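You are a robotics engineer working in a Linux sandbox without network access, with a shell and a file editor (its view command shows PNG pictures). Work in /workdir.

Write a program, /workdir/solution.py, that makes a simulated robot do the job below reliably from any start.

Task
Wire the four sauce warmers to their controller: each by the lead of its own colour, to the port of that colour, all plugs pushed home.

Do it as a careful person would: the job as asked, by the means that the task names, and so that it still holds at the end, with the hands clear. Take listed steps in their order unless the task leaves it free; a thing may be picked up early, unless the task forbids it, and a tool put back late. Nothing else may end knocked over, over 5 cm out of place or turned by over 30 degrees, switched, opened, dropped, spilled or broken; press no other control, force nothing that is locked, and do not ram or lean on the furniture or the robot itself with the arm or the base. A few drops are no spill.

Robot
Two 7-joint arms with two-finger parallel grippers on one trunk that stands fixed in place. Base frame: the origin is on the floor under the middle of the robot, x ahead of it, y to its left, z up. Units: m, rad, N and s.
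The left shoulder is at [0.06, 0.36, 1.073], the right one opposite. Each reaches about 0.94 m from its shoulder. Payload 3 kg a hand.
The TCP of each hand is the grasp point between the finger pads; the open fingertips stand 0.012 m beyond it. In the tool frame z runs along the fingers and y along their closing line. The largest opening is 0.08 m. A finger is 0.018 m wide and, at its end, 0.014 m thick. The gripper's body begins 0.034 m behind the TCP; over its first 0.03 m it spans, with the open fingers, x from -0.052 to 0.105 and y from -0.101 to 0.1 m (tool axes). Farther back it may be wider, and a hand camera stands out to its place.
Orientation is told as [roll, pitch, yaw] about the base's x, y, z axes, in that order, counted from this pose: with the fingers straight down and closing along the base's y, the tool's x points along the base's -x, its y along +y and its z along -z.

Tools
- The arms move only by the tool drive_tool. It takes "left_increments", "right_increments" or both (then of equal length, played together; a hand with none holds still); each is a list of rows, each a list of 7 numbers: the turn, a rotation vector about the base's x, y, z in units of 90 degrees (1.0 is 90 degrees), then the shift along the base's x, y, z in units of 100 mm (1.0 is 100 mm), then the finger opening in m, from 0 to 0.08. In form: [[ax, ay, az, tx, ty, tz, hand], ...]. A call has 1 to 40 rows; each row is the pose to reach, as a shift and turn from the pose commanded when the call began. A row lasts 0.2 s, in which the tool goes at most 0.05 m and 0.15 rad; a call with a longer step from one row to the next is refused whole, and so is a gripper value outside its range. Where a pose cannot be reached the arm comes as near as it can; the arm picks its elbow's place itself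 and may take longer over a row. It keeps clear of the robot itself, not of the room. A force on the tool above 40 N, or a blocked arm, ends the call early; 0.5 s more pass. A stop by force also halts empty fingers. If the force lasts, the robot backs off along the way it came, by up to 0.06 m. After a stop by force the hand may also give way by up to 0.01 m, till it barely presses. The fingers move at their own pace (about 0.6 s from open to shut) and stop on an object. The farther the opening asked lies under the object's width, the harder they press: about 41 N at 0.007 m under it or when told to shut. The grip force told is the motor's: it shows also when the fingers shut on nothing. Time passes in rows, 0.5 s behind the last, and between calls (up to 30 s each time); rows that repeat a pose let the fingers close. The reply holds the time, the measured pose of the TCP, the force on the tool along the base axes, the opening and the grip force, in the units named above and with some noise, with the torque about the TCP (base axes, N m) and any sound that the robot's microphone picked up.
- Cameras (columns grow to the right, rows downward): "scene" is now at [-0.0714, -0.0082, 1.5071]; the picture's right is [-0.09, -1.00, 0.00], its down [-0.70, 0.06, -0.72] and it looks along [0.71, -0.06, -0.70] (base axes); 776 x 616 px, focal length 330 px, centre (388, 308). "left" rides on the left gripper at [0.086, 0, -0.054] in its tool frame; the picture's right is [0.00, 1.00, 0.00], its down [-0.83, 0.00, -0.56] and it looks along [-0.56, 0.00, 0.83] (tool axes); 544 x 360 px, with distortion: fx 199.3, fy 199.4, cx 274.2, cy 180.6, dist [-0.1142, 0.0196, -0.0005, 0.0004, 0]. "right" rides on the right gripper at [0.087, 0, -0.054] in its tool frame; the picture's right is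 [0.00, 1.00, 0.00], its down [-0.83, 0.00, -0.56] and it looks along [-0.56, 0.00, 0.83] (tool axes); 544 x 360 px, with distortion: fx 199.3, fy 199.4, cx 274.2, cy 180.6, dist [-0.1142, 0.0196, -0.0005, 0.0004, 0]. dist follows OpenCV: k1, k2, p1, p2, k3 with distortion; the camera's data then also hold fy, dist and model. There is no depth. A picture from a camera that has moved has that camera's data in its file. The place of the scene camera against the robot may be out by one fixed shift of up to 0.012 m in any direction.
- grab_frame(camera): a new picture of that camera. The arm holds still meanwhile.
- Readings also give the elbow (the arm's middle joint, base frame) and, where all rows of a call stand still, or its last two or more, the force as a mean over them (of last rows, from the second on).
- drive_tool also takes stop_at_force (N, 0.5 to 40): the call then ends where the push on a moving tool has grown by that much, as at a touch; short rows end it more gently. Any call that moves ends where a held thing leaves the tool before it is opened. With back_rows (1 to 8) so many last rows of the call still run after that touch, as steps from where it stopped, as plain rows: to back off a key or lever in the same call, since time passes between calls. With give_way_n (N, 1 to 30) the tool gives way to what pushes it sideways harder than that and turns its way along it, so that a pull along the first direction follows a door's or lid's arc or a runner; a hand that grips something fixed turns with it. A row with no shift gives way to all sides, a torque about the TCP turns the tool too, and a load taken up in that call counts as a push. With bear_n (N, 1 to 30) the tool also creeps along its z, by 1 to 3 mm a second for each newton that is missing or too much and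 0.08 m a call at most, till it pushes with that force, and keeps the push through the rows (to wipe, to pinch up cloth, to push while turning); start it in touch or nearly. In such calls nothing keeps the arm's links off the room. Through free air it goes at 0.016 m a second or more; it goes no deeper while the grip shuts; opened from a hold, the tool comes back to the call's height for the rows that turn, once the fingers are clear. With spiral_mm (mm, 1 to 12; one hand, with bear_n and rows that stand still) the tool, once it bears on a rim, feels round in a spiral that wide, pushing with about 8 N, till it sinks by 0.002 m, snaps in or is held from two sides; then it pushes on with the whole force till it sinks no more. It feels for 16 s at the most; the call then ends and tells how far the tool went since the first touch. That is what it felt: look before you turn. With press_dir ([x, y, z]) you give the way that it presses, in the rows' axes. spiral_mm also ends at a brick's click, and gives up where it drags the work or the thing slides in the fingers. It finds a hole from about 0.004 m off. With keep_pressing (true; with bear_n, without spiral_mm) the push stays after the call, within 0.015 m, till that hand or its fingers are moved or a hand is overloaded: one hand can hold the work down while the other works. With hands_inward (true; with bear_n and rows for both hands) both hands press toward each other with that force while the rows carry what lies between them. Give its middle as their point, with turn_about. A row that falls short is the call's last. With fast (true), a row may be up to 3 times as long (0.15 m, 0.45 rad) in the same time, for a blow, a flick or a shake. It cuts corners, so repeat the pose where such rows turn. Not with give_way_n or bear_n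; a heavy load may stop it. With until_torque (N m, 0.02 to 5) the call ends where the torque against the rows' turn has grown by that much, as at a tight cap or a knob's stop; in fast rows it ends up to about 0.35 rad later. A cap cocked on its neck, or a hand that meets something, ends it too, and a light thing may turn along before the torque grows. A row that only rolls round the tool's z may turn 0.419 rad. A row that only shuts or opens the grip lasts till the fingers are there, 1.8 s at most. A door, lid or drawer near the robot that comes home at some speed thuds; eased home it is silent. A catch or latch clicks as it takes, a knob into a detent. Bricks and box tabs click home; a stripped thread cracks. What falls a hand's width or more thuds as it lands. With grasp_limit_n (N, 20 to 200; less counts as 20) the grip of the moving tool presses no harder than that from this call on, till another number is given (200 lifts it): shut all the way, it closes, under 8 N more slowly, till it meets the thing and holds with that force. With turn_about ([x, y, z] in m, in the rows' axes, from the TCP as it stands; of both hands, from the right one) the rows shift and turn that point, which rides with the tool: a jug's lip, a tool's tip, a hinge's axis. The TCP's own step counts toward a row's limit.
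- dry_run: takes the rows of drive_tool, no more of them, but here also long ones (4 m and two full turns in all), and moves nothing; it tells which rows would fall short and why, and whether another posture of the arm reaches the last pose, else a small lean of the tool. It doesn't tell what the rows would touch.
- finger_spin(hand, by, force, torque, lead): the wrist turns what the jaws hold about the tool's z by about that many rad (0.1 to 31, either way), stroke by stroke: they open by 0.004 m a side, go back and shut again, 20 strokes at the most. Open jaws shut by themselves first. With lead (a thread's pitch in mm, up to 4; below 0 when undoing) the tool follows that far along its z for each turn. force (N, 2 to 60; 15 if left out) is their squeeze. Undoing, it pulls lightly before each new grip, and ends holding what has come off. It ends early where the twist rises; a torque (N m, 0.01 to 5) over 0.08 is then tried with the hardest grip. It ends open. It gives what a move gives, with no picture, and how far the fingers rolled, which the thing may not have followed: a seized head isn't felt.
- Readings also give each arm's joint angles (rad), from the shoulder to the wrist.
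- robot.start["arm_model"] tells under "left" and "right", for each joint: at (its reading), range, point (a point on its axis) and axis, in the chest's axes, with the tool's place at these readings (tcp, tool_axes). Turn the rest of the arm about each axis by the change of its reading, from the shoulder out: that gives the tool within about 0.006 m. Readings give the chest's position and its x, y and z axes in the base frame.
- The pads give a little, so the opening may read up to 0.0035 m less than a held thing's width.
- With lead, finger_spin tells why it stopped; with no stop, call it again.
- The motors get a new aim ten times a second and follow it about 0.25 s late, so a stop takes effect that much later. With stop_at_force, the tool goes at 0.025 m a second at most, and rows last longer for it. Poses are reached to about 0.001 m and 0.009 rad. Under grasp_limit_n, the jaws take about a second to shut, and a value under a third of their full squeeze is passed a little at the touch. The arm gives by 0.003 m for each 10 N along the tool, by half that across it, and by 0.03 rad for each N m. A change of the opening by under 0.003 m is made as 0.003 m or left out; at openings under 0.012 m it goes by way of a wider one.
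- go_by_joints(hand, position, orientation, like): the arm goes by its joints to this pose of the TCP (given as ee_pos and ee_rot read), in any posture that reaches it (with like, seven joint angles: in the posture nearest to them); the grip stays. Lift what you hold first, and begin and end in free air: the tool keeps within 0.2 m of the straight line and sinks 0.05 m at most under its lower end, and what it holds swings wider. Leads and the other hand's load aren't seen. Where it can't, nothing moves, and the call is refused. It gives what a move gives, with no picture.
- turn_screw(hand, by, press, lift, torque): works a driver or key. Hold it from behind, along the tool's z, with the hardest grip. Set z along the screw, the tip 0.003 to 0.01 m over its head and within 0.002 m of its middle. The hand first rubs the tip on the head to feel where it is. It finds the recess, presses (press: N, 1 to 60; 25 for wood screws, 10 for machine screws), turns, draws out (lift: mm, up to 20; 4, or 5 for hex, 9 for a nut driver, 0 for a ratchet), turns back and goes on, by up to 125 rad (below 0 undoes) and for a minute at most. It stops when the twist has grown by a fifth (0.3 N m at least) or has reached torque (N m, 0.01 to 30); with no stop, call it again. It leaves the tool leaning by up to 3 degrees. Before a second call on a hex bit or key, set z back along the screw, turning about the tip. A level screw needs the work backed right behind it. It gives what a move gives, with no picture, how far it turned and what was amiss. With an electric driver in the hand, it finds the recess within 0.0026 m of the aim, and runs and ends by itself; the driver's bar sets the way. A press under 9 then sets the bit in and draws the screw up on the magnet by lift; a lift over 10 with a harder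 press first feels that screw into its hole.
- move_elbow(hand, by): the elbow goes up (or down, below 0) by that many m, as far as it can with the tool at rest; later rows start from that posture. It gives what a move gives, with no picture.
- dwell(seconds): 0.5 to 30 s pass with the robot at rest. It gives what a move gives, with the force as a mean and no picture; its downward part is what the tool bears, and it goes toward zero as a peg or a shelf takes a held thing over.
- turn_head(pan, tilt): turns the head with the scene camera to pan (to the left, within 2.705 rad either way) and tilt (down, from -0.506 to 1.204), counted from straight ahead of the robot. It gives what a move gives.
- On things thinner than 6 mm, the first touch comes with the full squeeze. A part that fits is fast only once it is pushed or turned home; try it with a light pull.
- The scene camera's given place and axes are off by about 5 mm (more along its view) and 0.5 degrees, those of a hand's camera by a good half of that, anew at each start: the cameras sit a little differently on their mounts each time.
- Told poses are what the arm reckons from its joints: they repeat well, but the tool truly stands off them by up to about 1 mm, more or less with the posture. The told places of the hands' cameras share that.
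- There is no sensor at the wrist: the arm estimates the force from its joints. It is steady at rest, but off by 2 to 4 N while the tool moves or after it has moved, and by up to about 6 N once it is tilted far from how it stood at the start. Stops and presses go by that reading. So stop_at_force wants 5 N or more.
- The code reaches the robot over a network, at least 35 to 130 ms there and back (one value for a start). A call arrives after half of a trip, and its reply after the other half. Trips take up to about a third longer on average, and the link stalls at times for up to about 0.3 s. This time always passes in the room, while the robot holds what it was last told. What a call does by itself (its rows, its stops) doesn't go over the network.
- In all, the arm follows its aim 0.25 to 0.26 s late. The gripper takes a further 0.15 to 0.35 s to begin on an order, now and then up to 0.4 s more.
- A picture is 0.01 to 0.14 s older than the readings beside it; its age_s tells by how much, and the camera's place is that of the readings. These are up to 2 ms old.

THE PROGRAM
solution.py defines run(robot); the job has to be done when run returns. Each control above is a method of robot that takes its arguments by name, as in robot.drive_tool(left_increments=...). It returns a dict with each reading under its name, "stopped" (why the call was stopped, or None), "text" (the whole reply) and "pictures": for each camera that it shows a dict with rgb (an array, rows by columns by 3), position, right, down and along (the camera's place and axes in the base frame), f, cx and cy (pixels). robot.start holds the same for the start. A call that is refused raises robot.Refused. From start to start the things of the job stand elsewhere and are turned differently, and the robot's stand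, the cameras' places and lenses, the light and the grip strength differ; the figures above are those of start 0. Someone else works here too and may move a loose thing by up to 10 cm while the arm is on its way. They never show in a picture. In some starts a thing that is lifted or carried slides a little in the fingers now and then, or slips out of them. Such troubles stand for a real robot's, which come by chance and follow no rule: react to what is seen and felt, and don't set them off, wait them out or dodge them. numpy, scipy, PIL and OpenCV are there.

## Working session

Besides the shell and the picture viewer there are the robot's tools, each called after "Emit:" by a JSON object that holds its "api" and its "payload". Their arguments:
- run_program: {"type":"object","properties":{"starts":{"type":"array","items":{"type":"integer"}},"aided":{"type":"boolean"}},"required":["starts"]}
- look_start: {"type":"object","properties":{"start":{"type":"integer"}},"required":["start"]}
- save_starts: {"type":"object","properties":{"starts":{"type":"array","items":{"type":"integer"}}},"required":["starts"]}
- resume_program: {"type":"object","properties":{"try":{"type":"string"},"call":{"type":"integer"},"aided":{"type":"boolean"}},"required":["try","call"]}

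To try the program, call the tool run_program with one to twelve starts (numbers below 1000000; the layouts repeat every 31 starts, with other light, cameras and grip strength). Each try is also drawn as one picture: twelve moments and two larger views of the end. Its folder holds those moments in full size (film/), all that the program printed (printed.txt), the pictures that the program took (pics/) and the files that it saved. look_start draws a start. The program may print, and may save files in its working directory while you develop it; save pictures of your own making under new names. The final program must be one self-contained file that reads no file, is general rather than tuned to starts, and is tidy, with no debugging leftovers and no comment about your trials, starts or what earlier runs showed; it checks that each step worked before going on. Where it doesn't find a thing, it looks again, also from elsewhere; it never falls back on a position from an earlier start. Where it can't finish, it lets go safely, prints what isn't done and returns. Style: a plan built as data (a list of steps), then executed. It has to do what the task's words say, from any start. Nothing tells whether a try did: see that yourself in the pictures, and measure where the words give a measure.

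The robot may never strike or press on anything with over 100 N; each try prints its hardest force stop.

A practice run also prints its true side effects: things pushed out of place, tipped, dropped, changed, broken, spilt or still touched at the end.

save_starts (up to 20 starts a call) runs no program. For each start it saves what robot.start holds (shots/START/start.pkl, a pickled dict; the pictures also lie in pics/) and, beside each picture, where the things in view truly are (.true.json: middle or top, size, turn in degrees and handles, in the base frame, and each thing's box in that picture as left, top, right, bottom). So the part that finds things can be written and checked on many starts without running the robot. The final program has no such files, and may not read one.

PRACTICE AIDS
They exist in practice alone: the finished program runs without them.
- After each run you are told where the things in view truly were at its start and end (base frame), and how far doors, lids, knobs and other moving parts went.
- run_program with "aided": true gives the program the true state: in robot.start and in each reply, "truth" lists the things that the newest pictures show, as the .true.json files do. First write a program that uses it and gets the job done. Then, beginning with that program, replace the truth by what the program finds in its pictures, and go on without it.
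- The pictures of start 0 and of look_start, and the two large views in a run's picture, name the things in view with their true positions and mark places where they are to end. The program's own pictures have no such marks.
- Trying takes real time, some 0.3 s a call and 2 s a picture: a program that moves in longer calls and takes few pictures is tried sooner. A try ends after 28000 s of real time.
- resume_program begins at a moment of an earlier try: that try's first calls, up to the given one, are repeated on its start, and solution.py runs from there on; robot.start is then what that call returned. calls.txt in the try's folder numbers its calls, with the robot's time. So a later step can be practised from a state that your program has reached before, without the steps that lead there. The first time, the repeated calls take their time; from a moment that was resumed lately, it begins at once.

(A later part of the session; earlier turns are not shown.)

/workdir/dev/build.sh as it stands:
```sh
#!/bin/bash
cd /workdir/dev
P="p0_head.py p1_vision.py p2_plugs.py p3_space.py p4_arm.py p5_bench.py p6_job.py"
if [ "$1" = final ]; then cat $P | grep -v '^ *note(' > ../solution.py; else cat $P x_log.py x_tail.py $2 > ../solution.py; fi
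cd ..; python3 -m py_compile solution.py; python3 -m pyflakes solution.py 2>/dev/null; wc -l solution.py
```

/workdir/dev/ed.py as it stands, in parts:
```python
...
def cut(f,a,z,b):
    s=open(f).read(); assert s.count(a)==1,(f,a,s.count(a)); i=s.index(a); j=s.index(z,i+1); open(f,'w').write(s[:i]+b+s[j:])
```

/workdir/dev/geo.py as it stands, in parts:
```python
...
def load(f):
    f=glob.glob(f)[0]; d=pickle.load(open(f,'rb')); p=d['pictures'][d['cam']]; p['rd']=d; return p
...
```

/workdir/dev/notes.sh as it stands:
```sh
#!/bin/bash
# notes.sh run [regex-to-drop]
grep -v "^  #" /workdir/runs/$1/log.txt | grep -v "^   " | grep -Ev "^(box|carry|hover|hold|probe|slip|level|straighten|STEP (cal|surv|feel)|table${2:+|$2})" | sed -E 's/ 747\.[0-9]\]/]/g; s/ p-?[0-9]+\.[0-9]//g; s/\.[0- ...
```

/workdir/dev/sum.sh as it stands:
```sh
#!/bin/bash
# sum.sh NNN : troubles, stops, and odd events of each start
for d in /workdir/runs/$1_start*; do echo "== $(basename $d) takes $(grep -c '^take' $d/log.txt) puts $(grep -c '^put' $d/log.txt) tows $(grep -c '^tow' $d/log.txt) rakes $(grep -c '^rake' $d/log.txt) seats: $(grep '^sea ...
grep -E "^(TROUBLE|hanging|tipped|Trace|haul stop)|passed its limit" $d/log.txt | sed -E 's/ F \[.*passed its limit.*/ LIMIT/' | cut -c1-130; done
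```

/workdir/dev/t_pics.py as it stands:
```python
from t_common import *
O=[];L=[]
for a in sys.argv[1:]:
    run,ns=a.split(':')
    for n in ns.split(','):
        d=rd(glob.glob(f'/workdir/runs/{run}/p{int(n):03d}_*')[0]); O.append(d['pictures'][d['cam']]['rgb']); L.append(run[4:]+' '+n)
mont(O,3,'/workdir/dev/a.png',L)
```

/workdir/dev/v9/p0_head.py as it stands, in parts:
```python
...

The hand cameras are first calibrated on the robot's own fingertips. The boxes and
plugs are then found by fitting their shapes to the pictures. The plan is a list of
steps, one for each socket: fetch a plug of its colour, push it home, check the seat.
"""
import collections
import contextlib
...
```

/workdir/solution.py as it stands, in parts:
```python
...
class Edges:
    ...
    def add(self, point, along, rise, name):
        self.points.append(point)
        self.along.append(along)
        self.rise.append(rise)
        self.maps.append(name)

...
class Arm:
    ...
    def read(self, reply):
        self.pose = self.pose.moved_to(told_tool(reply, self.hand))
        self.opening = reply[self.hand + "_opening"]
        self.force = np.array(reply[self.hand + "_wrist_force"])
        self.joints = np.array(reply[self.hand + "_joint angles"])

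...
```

```bash
cd /workdir; dev/sum.sh 054 | grep -v "no loose\|found no" | cut -c1-150; dev/notes.sh 054_start116 | head -24; sed -n 1,12p dev/seq.py
```

```text
== 054_start100 takes 19 puts 9 tows 1 rakes 1 seats: 2.2 1.2 1.3 0.7 2.4 2.8 1.6 1.1 
tipped P[800. 392. 883.] y5 t0.05 r-0.00 [-7.6  4.7  5.1] 0.0197 @127 p26
TROUBLE there is no room behind the blue plug @272 p52
TROUBLE the red plug isn't properly in the fingers @532 p96
TROUBLE the red plug isn't properly in the fingers @622 p113
== 054_start102 takes 19 puts 9 tows 1 rakes 1 seats: 1.3 1.0 1.1 1.0 2.2 1.6 1.4 1.9 
tipped P[858. 409. 883.] y18 t0.05 r0.00 [-9.7 -2.   2.6] 0.0195 @127 p26
TROUBLE there is no room behind the blue plug @295 p56
TROUBLE a blue plug hangs over the table's edge @363 p70
TROUBLE the right arm fell short @424 p78
  #750 [1741.5 11s] l14 [0.7549, 0.3724, 0.7791] [0.101, -0.182, 0.295] LIMIT
== 054_start109 takes 14 puts 5 tows 0 rakes 0 seats: 1.0 0.8 0.9 0.5 2.2 1.4 1.4 1.7 
TROUBLE the fingers met something beside the blue plug @219 p42
  #528 [1207.4 10s] l13 [0.7907, 0.3599, 0.7826] [0.0, -0.281, 0.506] LIMIT
== 054_start110 takes 14 puts 6 tows 0 rakes 0 seats: 1.5 1.1 0.7 0.6 1.9 3.1 1.2 2.4 
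tipped P[824. 138. 882.] y6 t0.05 r0.00 [-10.2   7.1   1.4] 0.0198 @121 p24
== 054_start112 takes 13 puts 5 tows 0 rakes 0 seats: 1.5 0.9 0.9 0.7 1.7 1.3 1.0 1.5 
== 054_start115 takes 20 puts 10 tows 1 rakes 1 seats: 1.1 0.7 0.9 2.1 2.5 1.4 1.1 3.1 
TROUBLE there is no room behind the blue plug @299 p59
TROUBLE the yellow plug isn't properly in the fingers @421 p82
TROUBLE the yellow plug isn't properly in the fingers @486 p95
== 054_start116 takes 4 puts 4 tows 0 rakes 0 seats: 
tipped P[ 830. -324.  884.] y6 t0.05 r-0.00 [-7.4 -3.7  2.2] 0.0194 @124 p24
== 054_start91 takes 20 puts 9 tows 1 rakes 1 seats: 1.4 0.8 1.1 0.4 2.2 1.9 1.6 2.1 
TROUBLE the fingers didn't shut on the blue plug @283 p54
TROUBLE there is no room behind the blue plug @318 p62
TROUBLE a blue plug hangs over the table's edge @386 p76
== 054_start92 takes 15 puts 7 tows 0 rakes 0 seats: 1.4 1.2 0.6 0.5 1.6 1.0 1.4 1.2 
TROUBLE the yellow plug isn't properly in the fingers @391 p76
== 054_start94 takes 14 puts 6 tows 0 rakes 0 seats: 1.0 1.5 0.8 1.6 2.4 1.9 1.0 2.3 
== 054_start97 takes 13 puts 4 tows 0 rakes 0 seats: 1.1 0.9 1.0 0.6 2.0 2.7 1.0 1.3 
  #474 [1082.5 12s] l14 [0.7723, 0.3278, 0.7739] [0.037, -0.209, 0.241] LIMIT
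TROUBLE the red plug isn't properly in the fingers @557 p89
== 054_start98 takes 13 puts 5 tows 0 rakes 0 seats: 1.5 0.3 1.0 0.5 1.5 1.6 1.3 2.1 
STEP set_aside yellow @33 p12
set aside left yellow[549 186 746] y253 yellow[591. 173 746] y254 @38 p14
take yellow[549 185 746] y253 0.6362 left G(a0 u0.00 t0.30 r0.00 c1 e0) @42 p15
hoisted P[610. 387. 1440.] y-109 t0.17 r0.43 [0 1 -2] @53 p16
put yellow[675. 632 746] y86 0.0000 0.0000 @60 p16
set aside left yellow[581 621 746] y107 yellow[677 634 746] y100 @71 p18
STEP set_aside red @71 p18
set aside right red[550 -8 746] y89 red[591 -17 746] y86 @71 p18
take red[551 -9. 746] y90 0.3789 right G(a0 u0.00 t0.30 r0.00 c1 e0) @75 p19
hoisted P[610. -208. 1441.] y88 t0.32 r-0.45 [2. 1 -1] @86 p20
put red[675. -627 746] y-86 0.0000 0.0000 @93 p20
set aside right red[568 -587 746] y250 red[677 -625 746] y257 @104 p22
STEP free_lead green @104 p22
pinned [733 -333 774] y6 0.0561 @104 p22
take green[547. -161 746] y182 0.5523 left G(a0 u0.00 t0.30 r0.00 c1 e0) @110 p23
knob P[810. -326. 878.] y7 t0.20 r-0.00 0.0194 @123 p24
tipped P[830. -324. 884.] y6 t0.05 r-0.00 [-7 -3 2] 0.0194 @124 p24
put green[597. -42 746] y-86 0.0000 0.0000 @131 p24
pinned None -0.5100 @142 p26
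STEP free_lead blue @142 p26
pinned None -0.5100 @142 p26
STEP wire green @142 p26
fetch the green warmer green[567 -34 746] y232 green[687 97 746] y71 | way green[687 97 746] y71 @146 p27
take green[687 96 746] y70 1.7988 left G(a0 u0.00 t0.15 r-0.23 c1 e0) @150 p28
# python3 seq.py rundir [first last N] : top views of each survey
from t_common import *
import re,os
W=.72
def tops(run,lo=0,hi=9999,N=12,res=.0027):
    fs=[f for f in sorted(glob.glob('/workdir/runs/'+run+'/p[0-9]*.pkl')) if lo<=int(re.findall(r'/p(\d+)',f)[0])<=hi]
    X,Y=np.meshgrid(np.arange(.88,.44,-res),np.arange(W,-W,-res),indexing='ij'); P=np.dstack([X,Y,0*X+.744])
    cur={}; out=[]; lab=[]; last=None
    for f in fs:
        d=rd(f); h=d['cam']
        if h=='scene': continue
        pos=d[h+'_ee_pos']
```

View /workdir/runs/054_start116/film.png

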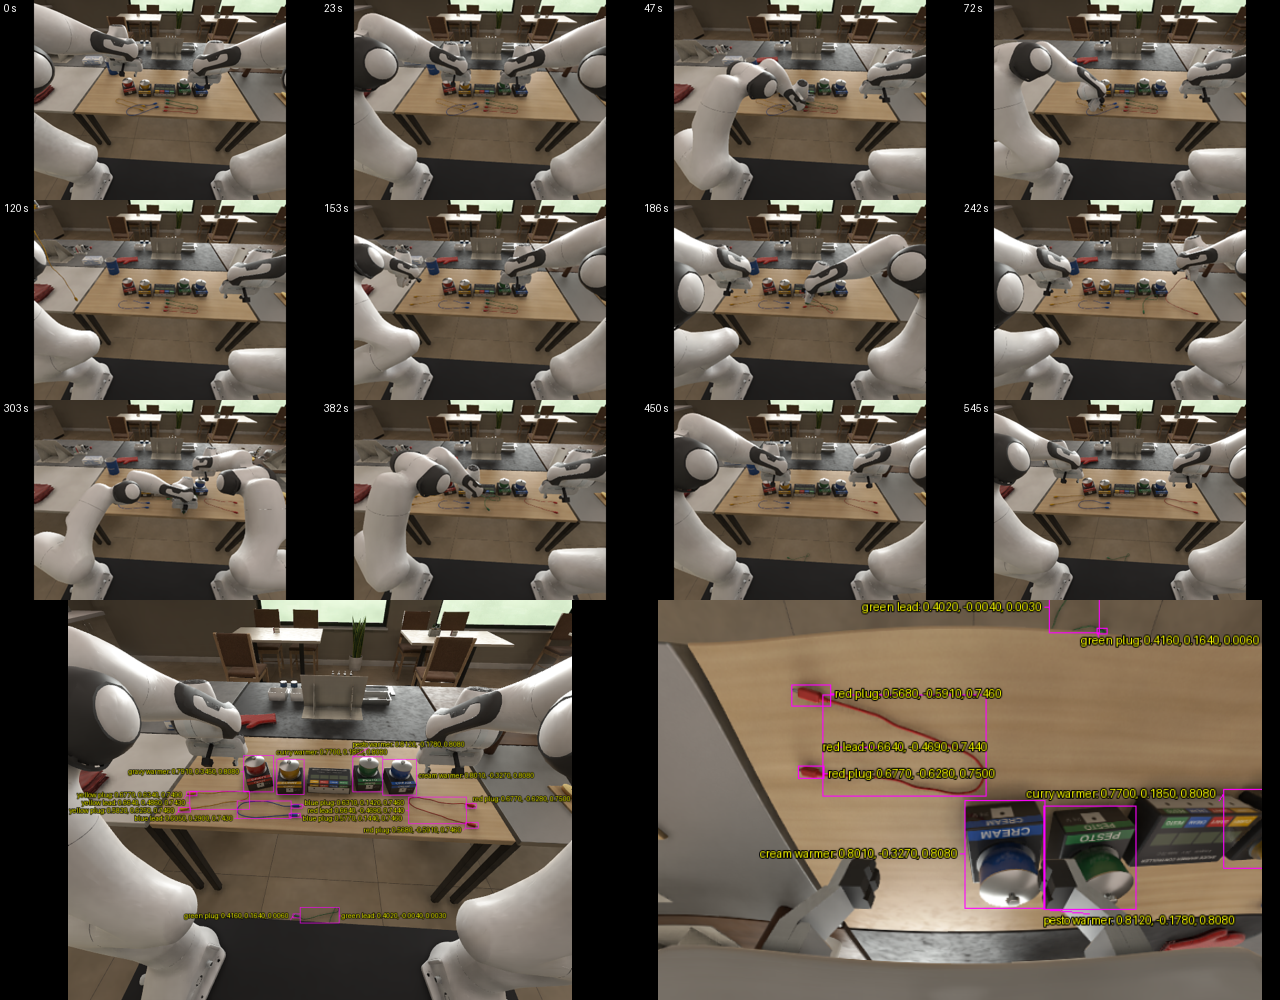

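```bash
cd /workdir/dev; PYTHONPATH=. python3 - <<'EOF'
from ed import *
cut('p0_head.py','The hand cameras are first calibrated','"""\nimport','''The hand cameras are first calibrated on the robot's own fingertips. The boxes and
plugs are then found by fitting their shapes to the pictures. The plan is a list of
steps: move two leads out of the way, free any lead that runs under a warmer, wire
one lead after the other, and look at every socket once more.
''')
EOF
./build.sh final; cd ..; python3 - <<'EOF'
import re,ast
s=open('solution.py').read()
t=ast.parse(s)
names=set()
for n in t.body:
    if isinstance(n,ast.Assign):
        for x in n.targets:
            names|={y.id for y in ast.walk(x) if isinstance(y,ast.Name)}
for n in ast.walk(t):
    if isinstance(n,(ast.FunctionDef,ast.ClassDef)): names.add(n.name)
print('unused',[n for n in names if len(re.findall(r'\b'+n+r'\b',s))<2 and not n.startswith('__')])
print('note' in s, 'open(' in s, 'truth' in s, max(map(len,s.split('\n'))), s.count('\n\n\n\n'))
EOF
grep -n "note\|pickle\|log(" solution.py | cut -c1-140; dev/notes.sh 054_start116 | sed -n 23,30p
```

```text
2252 solution.py
unused ['run']
True True False 126 0
174:        logs = np.log(rgb + 5.0)
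176:        self.maps = {"light": np.log(rgb.mean(2) + 10.0)}
1622:        """Look at a socket from near by and note whether its plug is home."""
fetch the green warmer green[567 -34 746] y232 green[687 97 746] y71 | way green[687 97 746] y71 @146 p27
take green[687 96 746] y70 1.7988 left G(a0 u0.00 t0.15 r-0.23 c1 e0) @150 p28
put green[610. 78. 746] y29 0.0000 0.0000 @157 p29
TROUBLE found no loose green plug @171 p33
TROUBLE found no loose green plug @179 p37
TROUBLE found no loose green plug @187 p41
TROUBLE found no loose green plug @195 p45
TROUBLE found no loose green plug @203 p49
```

```bash
cd /workdir/dev; python3 seq.py 054_start116:17:34:6
```

```text
(no output)
```

View /workdir/dev/a.png

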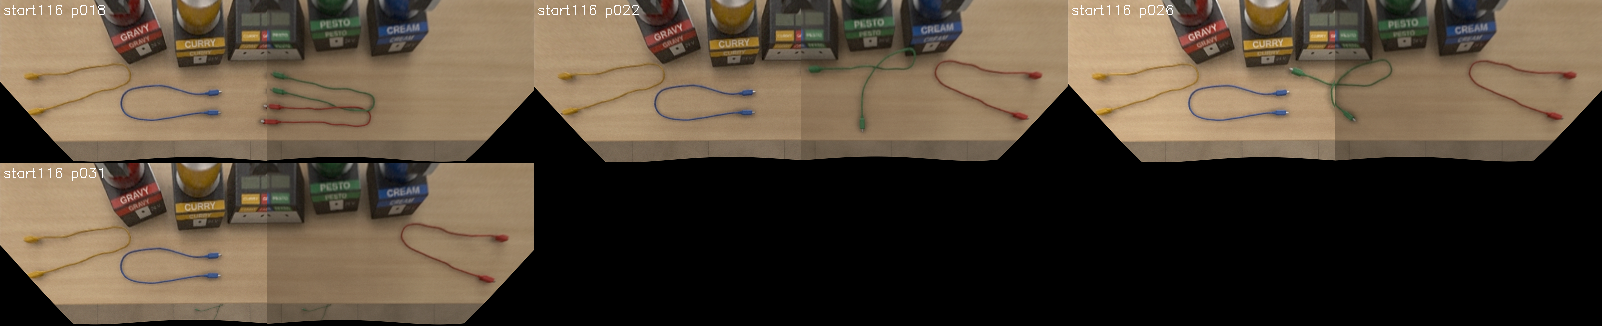

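Emit:
{"api": "run_program", "payload": {"starts": [124,126]}}

```text
start 124: the program ran to its end; ended at 1245 s after 531 calls; force stops 0; side effects: none; picture: runs/055_start124/film.png
truly, at the start (base frame, m): red lead middle [0.651, -0.385, 0.742]; red plug middle [0.612, -0.239, 0.746], turned -68.0 degrees; red plug middle [0.656, -0.234, 0.746], turned 11.0 degrees; yellow lead middle [0.64, 0.295, 0.742]; yellow plug middle [0.623, 0.145, 0.747], turned -90.0 degrees; yellow plug middle [0.665, 0.146, 0.746], turned 74.0 degrees; green lead middle [0.717, -0.239, 0.742]; green plug middle [0.628, -0.117, 0.746], turned -128.0 degrees; green plug middle [0.667, -0.097, 0.746], turned 28.0 degrees; blue lead middle [0.611, 0.151, 0.742]; blue plug middle [0.668, 0.011, 0.746], turned 163.0 degrees; blue plug middle [0.706, 0.033, 0.746], turned 130.0 degrees; pesto warmer middle [0.919, -0.235, 0.808], turned -89.0 degrees; warmer controller middle [0.838, -0.044, 0.771], turned -80.0 degrees
truly, at the end (base frame, m): red lead middle [0.717, 0.123, 0.777]; red plug middle [0.776, 0.287, 0.773], turned -168.0 degrees; red plug middle [0.761, -0.036, 0.775], turned 177.0 degrees; yellow lead middle [0.623, 0.08, 0.75]; yellow plug middle [0.753, 0.008, 0.773], turned -170.0 degrees; yellow plug middle [0.781, 0.139, 0.774], turned -170.0 degrees; green lead middle [0.674, -0.227, 0.752]; green plug middle [0.777, -0.122, 0.774], turned 10.0 degrees; green plug middle [0.84, -0.236, 0.774], turned 44.0 degrees; blue lead middle [0.706, -0.244, 0.756]; blue plug middle [0.886, -0.364, 0.774], turned -111.0 degrees; blue plug middle [0.769, -0.079, 0.774], turned -126.0 degrees
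All eight plugs are home.

start 126: the program ran to its end; ended at 1254 s after 552 calls; force stops 0; side effects: none; picture: runs/055_start126/film.png
truly, at the start (base frame, m): red lead middle [0.58, -0.286, 0.742]; red plug middle [0.555, -0.137, 0.746], turned -74.0 degrees; red plug middle [0.599, -0.137, 0.746], turned 5.0 degrees; yellow lead middle [0.504, 0.263, 0.739]; yellow plug middle [0.545, 0.118, 0.746], turned -135.0 degrees; yellow plug middle [0.585, 0.136, 0.746], turned -154.0 degrees; green lead middle [0.692, -0.2, 0.742]; green plug middle [0.648, -0.056, 0.746], turned -147.0 degrees; green plug middle [0.692, -0.05, 0.746], turned 8.0 degrees; blue lead middle [0.617, 0.224, 0.742]; blue plug middle [0.67, 0.082, 0.746], turned -139.0 degrees; blue plug middle [0.709, 0.104, 0.746], turned 0.0 degrees; gravy warmer middle [0.764, 0.326, 0.808], turned -90.0 degrees; pesto warmer middle [0.831, -0.196, 0.808], turned -90.0 degrees; curry warmer middle [0.817, 0.182, 0.808], turned -91.0 degrees; cream warmer middle [0.864, -0.345, 0.808], turned -99.0 degrees
truly, at the end (base frame, m): red lead middle [0.669, 0.193, 0.771]; red plug middle [0.685, 0.327, 0.773], turned -178.0 degrees; red plug middle [0.756, 0.027, 0.775], turned 169.0 degrees; yellow lead middle [0.708, 0.166, 0.755]; yellow plug middle [0.758, 0.071, 0.775], turned -35.0 degrees; yellow plug middle [0.737, 0.183, 0.774], turned 164.0 degrees; green lead middle [0.608, -0.131, 0.752]; green plug middle [0.754, -0.061, 0.774], turned -21.0 degrees; green plug middle [0.751, -0.196, 0.773], turned -59.0 degrees; blue lead middle [0.646, -0.175, 0.755]; blue plug middle [0.786, -0.332, 0.774], turned 167.0 degrees; blue plug middle [0.755, -0.017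, 0.774], turned 108.0 degrees; gravy warmer middle [0.764, 0.326, 0.808], turned -91.0 degrees
All eight plugs are home.
```

```bash
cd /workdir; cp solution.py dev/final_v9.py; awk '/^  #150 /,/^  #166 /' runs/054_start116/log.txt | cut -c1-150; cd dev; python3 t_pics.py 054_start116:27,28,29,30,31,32
```

```text
  #150 dry [] 1.7s
take green[687.3  96.9 746.9] y70 p-0.1 1.7988 left G(a0 u0.00 t0.15 r-0.23 c1 e0) @150 p28
  #151 [364.1 2s] l10 [0.6844, 0.0968, 0.9109] [-0.239, -0.147, 1.256] F [1.1, 0.8, -0.3] op 0.0217   
  #152 [368.7 4s] l20 [0.6835, 0.0957, 0.832] [-0.237, -0.145, 1.253] F [0.7, 2.1, -1.0] op 0.0217 {'stop_at_force': 8.0}  
  #153 [371.1 2s] l9 [0.6835, 0.0961, 0.7991] [-0.227, -0.143, 1.251] F [0.8, 1.0, -0.6] op 0.0217 {'stop_at_force': 8.0}  
  #154 pic 29 left
hover green[687.   97.1 749. ] y69 p-1.5 0.9028 @154 p29
      err [-1.  -0.9  3. ]
  #155 [372.2 1s] l2 [0.6836, 0.0963, 0.7861] [-0.234, -0.154, 1.243] F [-0.2, 2.0, 0.0] op 0.0217   
  #156 [374.1 2s] l7 [0.6831, 0.0959, 0.7602] [-0.228, -0.143, 1.243] F [1.1, 1.8, 0.2] op 0.0217 {'stop_at_force': 8.0}  
  #157 [375.5 2s] l2 [0.6832, 0.0959, 0.7614] [-0.23, -0.141, 1.243] F [-0.3, 2.5, 2.4] op 0.0118   
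hold [  2.4   0.  -14.3] 0.0118 @157 p29
put green[610.   78.  746.9] y29 p0.0 0.0000 0.0000 @157 p29
carry 0.0980 0.0000 @157 p29
  #158 [381.9 14s] l4 [0.6829, 0.0964, 0.8373] [-0.228, -0.143, 1.243] F [0.3, 2.0, -1.5] op 0.0118 {'stop_at_force': 10.0}  
  #159 [385.6 11s] l6 [0.6082, 0.0767, 0.8389] [-0.003, -0.15, 0.504] F [0.2, 1.2, -0.9] op 0.0118 {'stop_at_force': 10.0}  
  #160 [390.4 15s] l20 [0.608, 0.0775, 0.7615] [-0.001, -0.15, 0.496] F [-0.2, 0.9, -0.3] op 0.0118 {'stop_at_force': 6.0} stopped in row 20 (left han
  #161 [391.6 3s] l2 [0.6081, 0.0775, 0.7615] [-0.001, -0.15, 0.496] F [-0.1, 1.0, -0.1] op 0.0217   ['heard: thud, thud']
  #162 [393.0 2s] l4 [0.6075, 0.0766, 0.7908] [-0.001, -0.148, 0.496] F [0.3, 1.3, -0.8] op 0.0217   
  #163 [394.5 1s] l5 [0.6074, 0.0774, 0.9108] [-0.001, -0.15, 0.496] F [1.2, 0.7, -0.5] op 0.0217   
  #164 [395.9 1s] l4 [0.6, 0.1995, 0.9809] [-0.002, -0.003, -0.002] F [0.2, 1.1, -1.3] op 0.0802   
  #165 pic 30 left
  #166 [398.7 2s] r7 [0.599, -0.2007, 0.9806] [0.003, 0.0, -0.002] F [-0.4, 1.7, 2.2] op 0.0802   
```

View /workdir/dev/a.png

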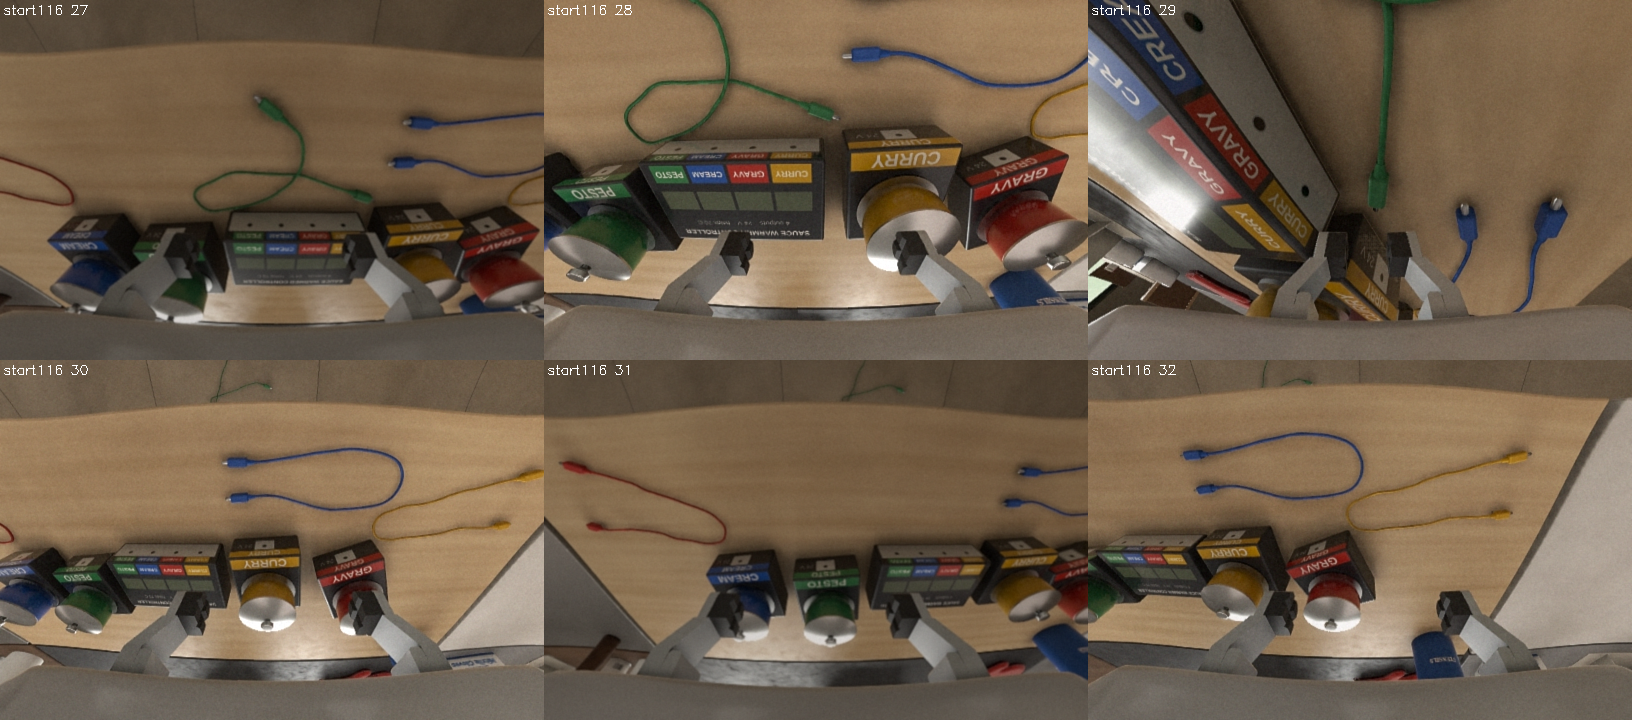

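```bash
cd /workdir; for s in 91 102 100 115; do echo "=== $s"; dev/notes.sh 054_start$s | sed -n '/STEP wire blue/,/STEP bring_over yellow/p' | sed -E 's/ 74[0-9]\.?\]/]/g; s/G\(a/(a/' | grep -v "^STEP" | cut -c1-135 | head -24; done
```

```text
=== 91
fetch the blue port blue[717 -9] y277 blue[671 -5] y281 | way blue[671 -5] y281 @251 p49
take blue[671 -5] y281 0.3450 left (a0 u0.00 t0.30 r0.23 c1 e0) @253 p49
put blue[610. -15] y-86 0.0059 0.0000 @260 p50
fetch the blue port blue[718 -10] y277 blue[609 -14] y273 | way @273 p53
take blue[718 -10] y277 1.5457 left (a-5 u0.00 t0.00 r0.33 c1 e0) @275 p53
opening 0.0000 @282 p54
TROUBLE the fingers didn't shut on the blue plug @283 p54
fetch the blue port blue[731 -7] y290 blue[609 -14] y273 | way blue[609 -14] y273 @291 p57
take blue[609 -16] y273 1.7400 left (a0 u0.00 t0.30 r0.00 c1 e-24) @295 p58
put blue[597. -30] y-86 0.0000 0.0000 @304 p59
fetch the blue port blue[730 -6] y289 blue[596 -28] y273 | way @318 p62
take blue[730 -6] y289 @318 p62
rake P[743. 17. 758.] y15 t0.30 r0.00 -0.0119 @318 p62
TROUBLE there is no room behind the blue plug @318 p62
fetch the blue port blue[731. -7. ] y290 blue[597. -28. ] y274 | way @325 p65
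take blue[731. -7. ] y290 @325 p65
tow 2.6523 left P[643. 216. 752.] y291 t0.00 r0.00 53 P[643. 426. 767.] y291 t0.00 r0.00 @327 p65
pinched 0.0027 [642 216 752] @333 p65
fetch the blue port blue[689 187] y280 blue[606 179. ] y270 | way blue[606 179. ] y270 @346 p68
take blue[689 187] y280 0.3450 left (a0 u0.00 t0.30 r0.23 c1 e0) @347 p68
seat the blue port 0.0008 True @377 p72
TROUBLE a blue plug hangs over the table's edge @386 p76
start over the blue port [0 0. 0] @394 p80
hoisted P[470. 9. 1441.] y-0 t0.76 r-0.00 [-3 0 2] @413 p80
=== 102
fetch the blue port blue[762 34] y287 blue[645 69] y281 | way blue[645 69] y281 @271 p51
take blue[644 70] y282 0.0000 left (a0 u0.00 t0.30 r0.00 c1 e0) @274 p52
put blue[636. 63] y-86 0.0488 0.0000 @281 p53
fetch the blue port blue[762 36.] y289 blue[636 60] y273 | way @295 p56
take blue[762 36.] y289 @295 p56
rake P[776. 59. 757.] y11 t0.30 r0.00 -0.0143 @295 p56
TROUBLE there is no room behind the blue plug @295 p56
fetch the blue port blue[762 36] y289 blue[636 60] y273 | way @302 p59
take blue[762 36] y289 @302 p59
tow 2.7711 left P[707. 305. 751.] y360 t0.00 r0.00 65 P[602. 486. 766.] y360 t0.00 r0.00 @303 p59
pinched 0.0031 [707 304 752] @309 p59
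fetch the blue port blue[700 231.] y300 blue[601. 243] y283 | way blue[601. 243] y283 @322 p62
take blue[700 231.] y300 0.3450 left (a0 u0.00 t0.30 r0.23 c1 e0) @323 p62
seat the blue port 0.0008 True @354 p66
TROUBLE a blue plug hangs over the table's edge @363 p70
start over the blue port [0 0 0] @371 p74
hoisted P[522. 103. 1441.] y-3 t0.75 r0.02 [-1 -1 -3] @389 p74
put blue[779. -581] y-86 0.0000 0.0000 @397 p74
fetch the blue port blue[780 -581] y276 blue[626. -519] y252 | way @411 p77
take blue[780 -581] y276 0.0000 right (a0 u0.00 t0.30 r0.00 c1 e0) @412 p77
TROUBLE the right arm fell short @424 p78
put blue[701. 33] y0 0.0000 0.0000 @424 p78
fetch the blue port blue[703 28] y33 blue[635 -390] y280 | way @439 p81
take blue[703 28] y33 0.1800 left (a0 u0.00 t0.30 r-0.12 c1 e0) @440 p81
=== 100
fetch the blue port blue[770. 162] y331 blue[594. 82] y277 | way blue[594. 82] y277 @248 p47
take blue[594 82] y275 0.0000 left (a0 u0.00 t0.30 r0.00 c1 e0) @251 p48
put blue[571. 81] y-86 0.0725 0.0000 @258 p49
fetch the blue port blue[768 162] y333 blue[570 80] y275 | way @272 p52
take blue[768 162] y333 @272 p52
rake P[774. 186. 759.] y31 t0.30 r-0.17 -0.0173 @272 p52
TROUBLE there is no room behind the blue plug @272 p52
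fetch the blue port blue[769 163.] y332 blue[570 80] y275 | way @279 p55
take blue[769 163.] y332 @279 p55
tow 1.6371 left P[687. 213. 751.] y335 t0.00 r0.00 17 P[527. 213. 766.] y335 t0.00 r0.00 @280 p55
pinched 0.0026 [687. 213 751] @286 p55
fetch the blue port blue[615 174] y340 blue[569 83] y304 | way blue[569 83] y304 @299 p58
take blue[615 174] y340 0.0000 left (a0 u0.00 t0.30 r0.00 c1 e0) @300 p58
seat the blue port 0.0011 True @329 p62
fetch the blue warmer blue[629 -3] y343 | way @338 p65
take blue[629 -3] y343 2.0278 right (a-10 u0.00 t0.30 r0.00 c5 e0) @339 p65
seat the blue warmer 0.0007 True @371 p69
=== 115
fetch the blue port blue[685. 180] y274 blue[670 143] y296 | way blue[670 143] y296 @230 p45
take blue[670 143] y296 0.9300 left (a0 u-0.45 t0.15 r0.23 c1 e0) @231 p45
put blue[601. 25] y-86 0.0074 0.0000 @238 p46
fetch the blue port blue[733 127] y303 blue[600 25] y276 | way blue[600 25] y276 @251 p49
take blue[600 25] y275 0.0000 left (a0 u0.00 t0.30 r0.00 c1 e0) @254 p50
put blue[588. 10] y-86 0.0220 0.0000 @261 p51
fetch the blue port blue[736. 125] y314 blue[588 10.] y275 | way blue[588 10.] y275 @275 p54
take blue[588 9] y274 0.0000 left (a0 u0.00 t0.30 r0.00 c1 e0) @278 p55
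put blue[588. -4] y-86 0.0220 0.0000 @285 p56
fetch the blue port blue[736 125] y319 blue[588 -2] y275 | way @299 p59
take blue[736 125] y319 @299 p59
rake P[735. 148. 762.] y37 t0.38 r-0.34 -0.0045 @299 p59
TROUBLE there is no room behind the blue plug @299 p59
fetch the blue port blue[736 125.] y318 blue[588 -2] y275 | way @306 p62
take blue[736 125.] y318 @306 p62
tow 1.6134 left P[660. 183. 751.] y341 t0.00 r0.00 17 P[544. 152. 766.] y341 t0.00 r0.00 @307 p62
pinched 0.0023 [659 183 752] @313 p62
fetch the blue port blue[637 130] y347 blue[586 1] y304 | way blue[586 1] y304 @326 p65
take blue[637 130] y347 0.0000 left (a0 u0.00 t0.30 r0.00 c1 e0) @327 p65
seat the blue port 0.0005 True @357 p69
fetch the blue warmer blue[606 -59.] y323 | way @366 p72
take blue[606 -59.] y323 0.0000 right (a0 u0.00 t0.30 r0.00 c1 e0) @367 p72
seat the blue warmer 0.0020 True @398 p76
```

```bash
cd /workdir/dev; python3 seq.py 054_start91:40:80:9 054_start102:44:76:9
```

```text
(no output)
```

View /workdir/dev/a.png

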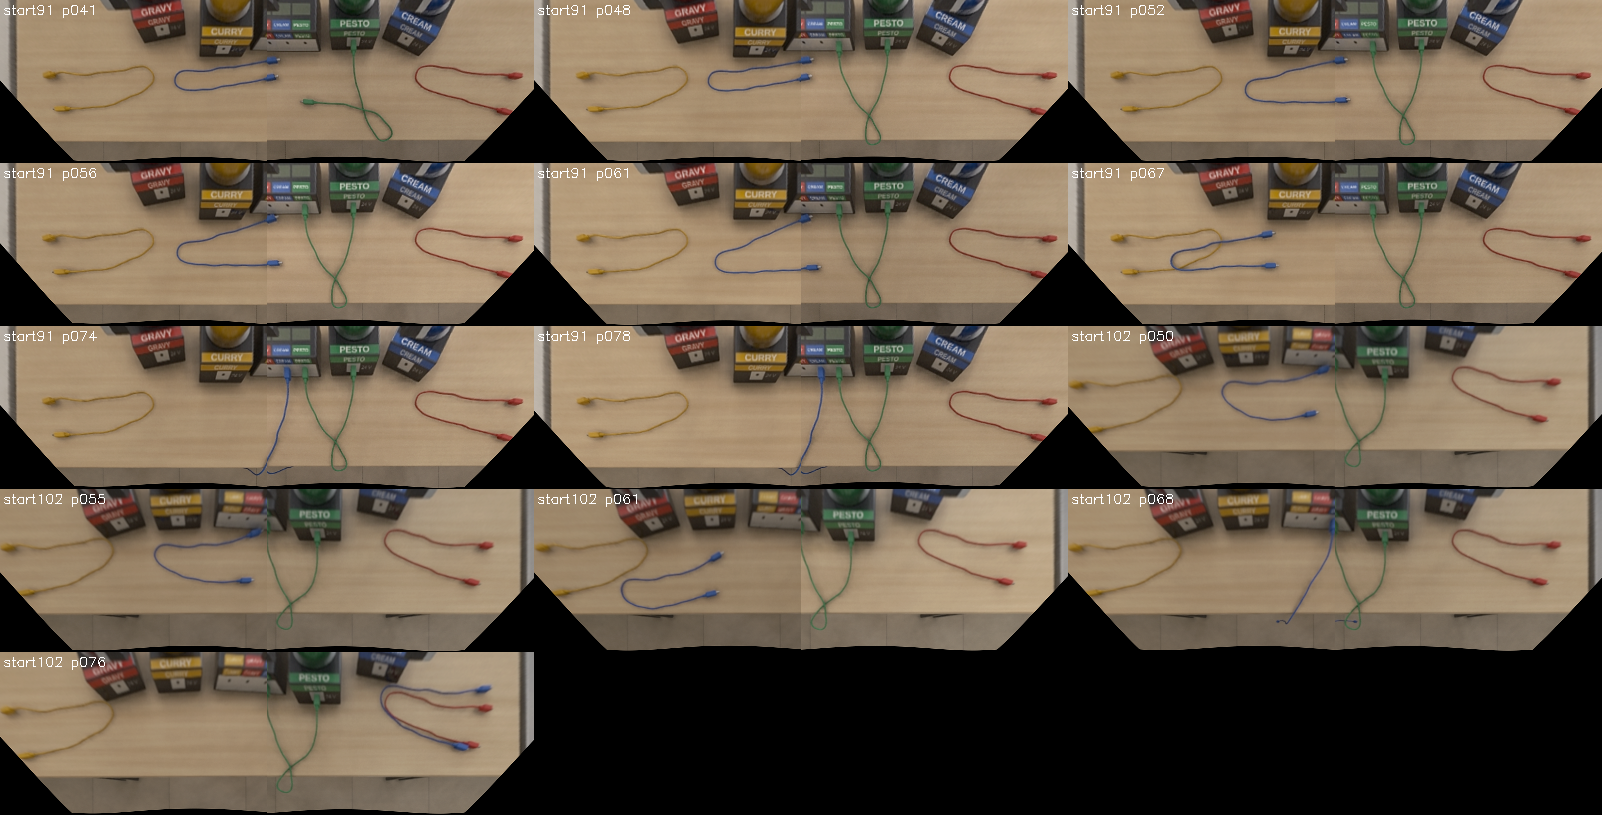

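```bash
cd /workdir/dev; sed -n 1,117p p1_vision.py; cat t_common.py | head -30
```

```text
# ---------------------------------------------------------------- cameras

def picture_frame(picture):
    axes = np.column_stack([picture[key] for key in ("right", "down", "along")])
    return frame(Rotation.from_matrix(axes).as_matrix(), picture["position"])


class Eye:
    """What is known of one hand camera: its place on the tool and its colour cast."""

    def __init__(self, readings, hand):
        camera = picture_frame(readings["pictures"][hand])
        self.told_mount = np.linalg.inv(told_tool(readings, hand)) @ camera
        self.mount = self.told_mount
        self.cast = np.zeros(2)


def sample(image, pixels):
    """Bilinear samples of an image; zero outside it."""
    flat = np.ascontiguousarray(pixels, np.float32).reshape(-1, pixels.shape[-2], 2)
    return cv2.remap(image, flat, None, cv2.INTER_LINEAR).reshape(pixels.shape[:-1])


class View:
    """One picture of a hand camera, with maps of what each pixel shows."""

    def __init__(self, picture, eye, opening):
        self.picture, self.eye, self.opening = picture, eye, opening
        self.tool = picture_frame(picture) @ np.linalg.inv(eye.told_mount)
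        self.camera = self.tool @ eye.mount
        rgb = cv2.GaussianBlur(picture["rgb"].astype(np.float32), (0, 0), 0.6)
        logs = np.log(rgb + 5.0)
        self.chroma = logs[..., :2] - logs[..., 1:]
        self.maps = {"light": np.log(rgb.mean(2) + 10.0)}
        for colour in COLOURS:
            self.maps[colour] = self.likeness(colour, WOOD * (0.4 if colour == "blue" else 1.0), 0.25, 0.75)
            self.maps[colour + " lead"] = self.likeness(colour, WOOD, 0.15, 0.45)
        self.maps["any"] = np.max([self.maps[colour] for colour in COLOURS], axis=0)
        self.clear = self.past_the_hand()

    def likeness(self, colour, plain, least, full):
        """How much each pixel is of this colour rather than of the plain one, 0 to 1."""
        way = COLOURS[colour] - plain
        off = self.chroma - (self.eye.cast + plain).astype(np.float32)
        along = off @ way / (way @ way)
        across = np.abs(off @ [way[1], -way[0]]) / (way @ way)
        pure = ramp(across / np.maximum(along, 0.3), 0.9, 0.55)
        return (ramp(along, least, full) * pure).astype(np.float32)

    def past_the_hand(self):
        """1 where the view isn't blocked by the camera's own hand."""
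        clear = np.ones(self.chroma.shape[:2], np.float32)
        half = self.opening / 2
        for side in (1, -1):
            pad = grid([-0.0095, 0.0095], side * (half + np.array([0.0, 0.0135])), [-0.008, 0.0095])
            root = grid([-0.011, 0.011], side * (half + np.array([0.008, 0.028])), [-0.026, -0.04])
            neck = grid([-0.010, 0.010], side * (half + np.array([0.005, 0.0145])), [-0.007])
            for part in (pad, np.vstack([neck, root])):
                self.blank(clear, carry(self.tool, part))
        rim = self.project(carry(self.tool, grid([0.016], np.linspace(-0.11, 0.11, 23), [-0.030])))
        width, height = clear.shape[::-1]
        body = np.vstack([[0, rim[0, 1]], rim, [width, rim[-1, 1]], [width, height], [0, height]])
        cv2.fillPoly(clear, [np.round(body).astype(np.int32)], 0.0)
        return clear

    def blank(self, mask, corners):
        """Zero a mask where a convex solid covers the picture."""
        corners = corners[(corners - self.camera[:3, 3]) @ self.camera[:3, 2] > 0.02]
        if len(corners) > 2:
            halfway = (corners[:, None] + corners).reshape(-1, 3) / 2
            pixels = np.clip(self.project(halfway), -2000, 2000).astype(np.float32)
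            cv2.fillConvexPoly(mask, np.round(cv2.convexHull(pixels)).astype(np.int32), 0.0)

    def without(self, solids):
        """The same view with these convex solids masked out."""
        view = copy.copy(self)
        view.clear = self.clear.copy()
        for corners in solids:
            self.blank(view.clear, corners)
        return view

    def seen_from(self, tool):
        """The same view, as if the tool had stood in this frame."""
        view = copy.copy(self)
        view.tool, view.camera = tool, tool @ self.eye.mount
        return view

    def project(self, points, camera=None):
        camera = self.camera if camera is None else camera
        local = (np.asarray(points) - camera[:3, 3]) @ camera[:3, :3]
        depth = np.maximum(local[..., 2], 1e-3)
        x, y = np.clip(local[..., 0] / depth, -4, 4), np.clip(local[..., 1] / depth, -4, 4)
        k1, k2, p1, p2, k3 = self.picture.get("dist", np.zeros(5))
        r2 = x * x + y * y
        radial = 1 + r2 * (k1 + r2 * (k2 + r2 * k3))
        u = x * radial + 2 * p1 * x * y + p2 * (r2 + 2 * x * x)
        v = y * radial + 2 * p2 * x * y + p1 * (r2 + 2 * y * y)
        fx, fy = self.picture["f"], self.picture.get("fy", self.picture["f"])
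        return np.stack([fx * u + self.picture["cx"], fy * v + self.picture["cy"]], -1)

    def look_up(self, name, points):
        """A map's values at points in space, and whether the points are in view."""
        pixels = self.project(points)
        return sample(self.maps[name], pixels), sample(self.clear, pixels) > 0.99


def measure_cast(view, table_z):
    """The camera's colour cast, from the table top right ahead of it."""
    x, y = view.camera[:2, 3]
    patch = grid(x + np.linspace(0.06, 0.17, 23), y + np.linspace(-0.2, 0.2, 41), [table_z])
    pixels = view.project(patch)
    chroma = [np.median(sample(np.ascontiguousarray(view.chroma[..., k]), pixels)) for k in (0, 1)]
    return np.clip(np.array(chroma) - WOOD, -0.12, 0.12)


# ---------------------------------------------------------------- fitting edges

import sys,pickle,glob,time,json; sys.path.insert(0,'/workdir/dev')
for _f in ('p0_head','p1_vision','p2_plugs','p3_space'):
    try: exec(compile(open(f'/workdir/dev/{_f}.py').read(),_f,'exec'))
    except FileNotFoundError: pass
from mont import mont
A=np.array
np.set_printoptions(precision=1,suppress=True,linewidth=200)
STARTS=[0,1,3,5,7,10,13,17,20,23,28,29]
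def rd(f): return pickle.load(open(f,'rb'))
def mkview(d,eyes): return View(d['pictures'][d['cam']],eyes[d['cam']],d[d['cam']+'_opening'])
def session(s):
    st=rd(f'/workdir/shots/{s}/start.pkl'); eyes={h:Eye(st,h) for h in HANDS}
    D={f.split('/')[-1][:-4]:rd(f) for f in sorted(glob.glob(f'/workdir/runs/009_start{s}/p0*.pkl'))}
    for h in HANDS:
        ov=[d for k,d in D.items() if 'over' in k and d['cam']==h][0]
        eyes[h].cast=measure_cast(mkview(ov,eyes),.74)
        m=calibrate_mount([mkview(d,eyes) for k,d in D.items() if '_cal_' in k and d['cam']==h][:2])
        if m is None: print('cal failed',s,h)
        else: eyes[h].mount=m
    T={}
    for d in list(D.values())[::-1]:
        for t in d['truth']: T[t['name'] if 'plug' not in t['name'] else (t['name'],round(t['centre'][0]*50),round(t['centre'][1]*50))]=t
    return eyes,D,T
NAMES={'red':'gravy warmer','yellow':'curry warmer','green':'pesto warmer','blue':'cream warmer','controller':'warmer controller'}
def truebox(t):
    a=math.radians(t['yaw']+90); c=A(t['centre'])-heading(a)*t['size'][1]/2; c[2]=.7742; return c,a

def layout(s):
    T={}
    for f in glob.glob(f'/workdir/shots/{s}/pics/*.true.json'):
```

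```bash
cd /workdir; ls runs/054_start116/film runs/054_start91/film | head -40; python3 -c "
from PIL import Image; import glob
print(Image.open(sorted(glob.glob('runs/054_start91/film/*.*g'))[0]).size)"; ls shots | wc -l; python3 - <<'EOF'
import pickle
for s in (0,5,9,17,23,30):
    d=pickle.load(open(f'/workdir/shots/{s}/start.pkl','rb')); p=d['pictures']['scene']
    print(s,[k for k in d if 'head' in k],d.get('head pan, tilt'),p['position'],round(p['f']),p['rgb'].shape,p.get('dist'))
EOF
```

```text
runs/054_start116/film:
00_0s.png
01_23s.png
02_47s.png
03_72s.png
04_120s.png
05_153s.png
06_186s.png
07_242s.png
08_303s.png
09_382s.png
10_450s.png
11_545s.png

runs/054_start91/film:
00_0s.png
01_53s.png
02_109s.png
03_186s.png
04_270s.png
05_428s.png
06_593s.png
07_864s.png
08_1015s.png
09_1251s.png
10_1466s.png
11_1730s.png
(640, 400)
31
0 ['head pan, tilt'] [-0.087, 0.773] [-0.0714 -0.0082  1.5071] 330 (616, 776, 3) None
5 ['head pan, tilt'] [-0.002, 0.756] [-7.0100e-02 -2.0000e-04  1.5088e+00] 383 (616, 776, 3) None
9 ['head pan, tilt'] [-0.054, 0.771] [-0.0711 -0.0051  1.5073] 296 (616, 776, 3) None
17 ['head pan, tilt'] [-0.066, 0.775] [-0.0712 -0.0062  1.507 ] 294 (616, 776, 3) None
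23 ['head pan, tilt'] [0.059, 0.792] [-0.0723  0.0055  1.5054] 310 (616, 776, 3) None
30 ['head pan, tilt'] [0.171, 0.792] [-0.0734  0.0156  1.5054] 384 (616, 776, 3) None
```

```bash
cd /workdir/dev; cat > e_tmp.py <<'EOF'

def _run(spy):
    spy.grab_frame(camera='scene'); spy.grab_frame(camera='right')
    spy.drive_tool(right_increments=[[0,0,0,-.1*k,.25*k,-.15*k,.08] for k in range(1,7)]); spy.grab_frame(camera='right')
EOF
./build.sh dev e_tmp.py
```

```text
2344 solution.py
```

Emit:
{"api": "resume_program", "payload": {"try": "054_start116", "call": 160, "aided": true}}

```text
start 116: the program ran to its end; ended at 393 s after 4 calls; force stops 0; side effects: sw green lead b is still touched; picture: runs/056_start116/film.png
truly, at the start (base frame, m): red lead middle [0.568, -0.162, 0.743]; red plug middle [0.552, -0.009, 0.746], turned 82.0 degrees; red plug middle [0.593, -0.018, 0.746], turned 61.0 degrees; yellow lead middle [0.617, 0.323, 0.742]; yellow plug middle [0.55, 0.187, 0.746], turned 158.0 degrees; yellow plug middle [0.592, 0.174, 0.746], turned 74.0 degrees; green lead middle [0.625, -0.173, 0.743]; green plug middle [0.635, -0.027, 0.746], turned -171.0 degrees; green plug middle [0.677, -0.028, 0.746], turned 154.0 degrees; blue lead middle [0.555, 0.207, 0.744]; blue plug middle [0.587, 0.061, 0.746], turned -66.0 degrees; blue plug middle [0.628, 0.079, 0.746], turned -66.0 degrees; cream warmer middle [0.8, -0.327, 0.808], turned -83.0 degrees; pesto warmer middle [0.812, -0.178, 0.808], turned -84.0 degrees; curry warmer middle [0.77, 0.185, 0.808], turned -86.0 degrees; gravy warmer middle [0.791, 0.345, 0.808], turned -68.0 degrees
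truly, at the end (base frame, m): red lead middle [0.664, -0.469, 0.744]; red plug middle [0.677, -0.628, 0.75], turned 85.0 degrees; red plug middle [0.568, -0.591, 0.746], turned -136.0 degrees; yellow lead middle [0.664, 0.486, 0.743]; yellow plug middle [0.677, 0.634, 0.749], turned 94.0 degrees; yellow plug middle [0.582, 0.625, 0.746], turned -62.0 degrees; green lead middle [0.487, 0.047, 0.61]; green plug middle [0.472, 0.061, 0.374], turned -150.0 degrees; green plug middle [0.611, 0.079, 0.747], turned -61.0 degrees; blue lead middle [0.605, 0.29, 0.743]; blue plug middle [0.577, 0.144, 0.746], turned -91.0 degrees; blue plug middle [0.631, 0.142, 0.746], turned -53.0 degrees; warmer controller middle [0.779, 0.003, 0.771], turned -90.0 degrees; curry warmer middle [0.77, 0.185, 0.808], turned -86.0 degrees; gravy warmer middle [0.791, 0.345, 0.808], turned -68.0 degrees; pesto warmer middle [0.812, -0.178, 0.808], turned -84.0 degrees
```

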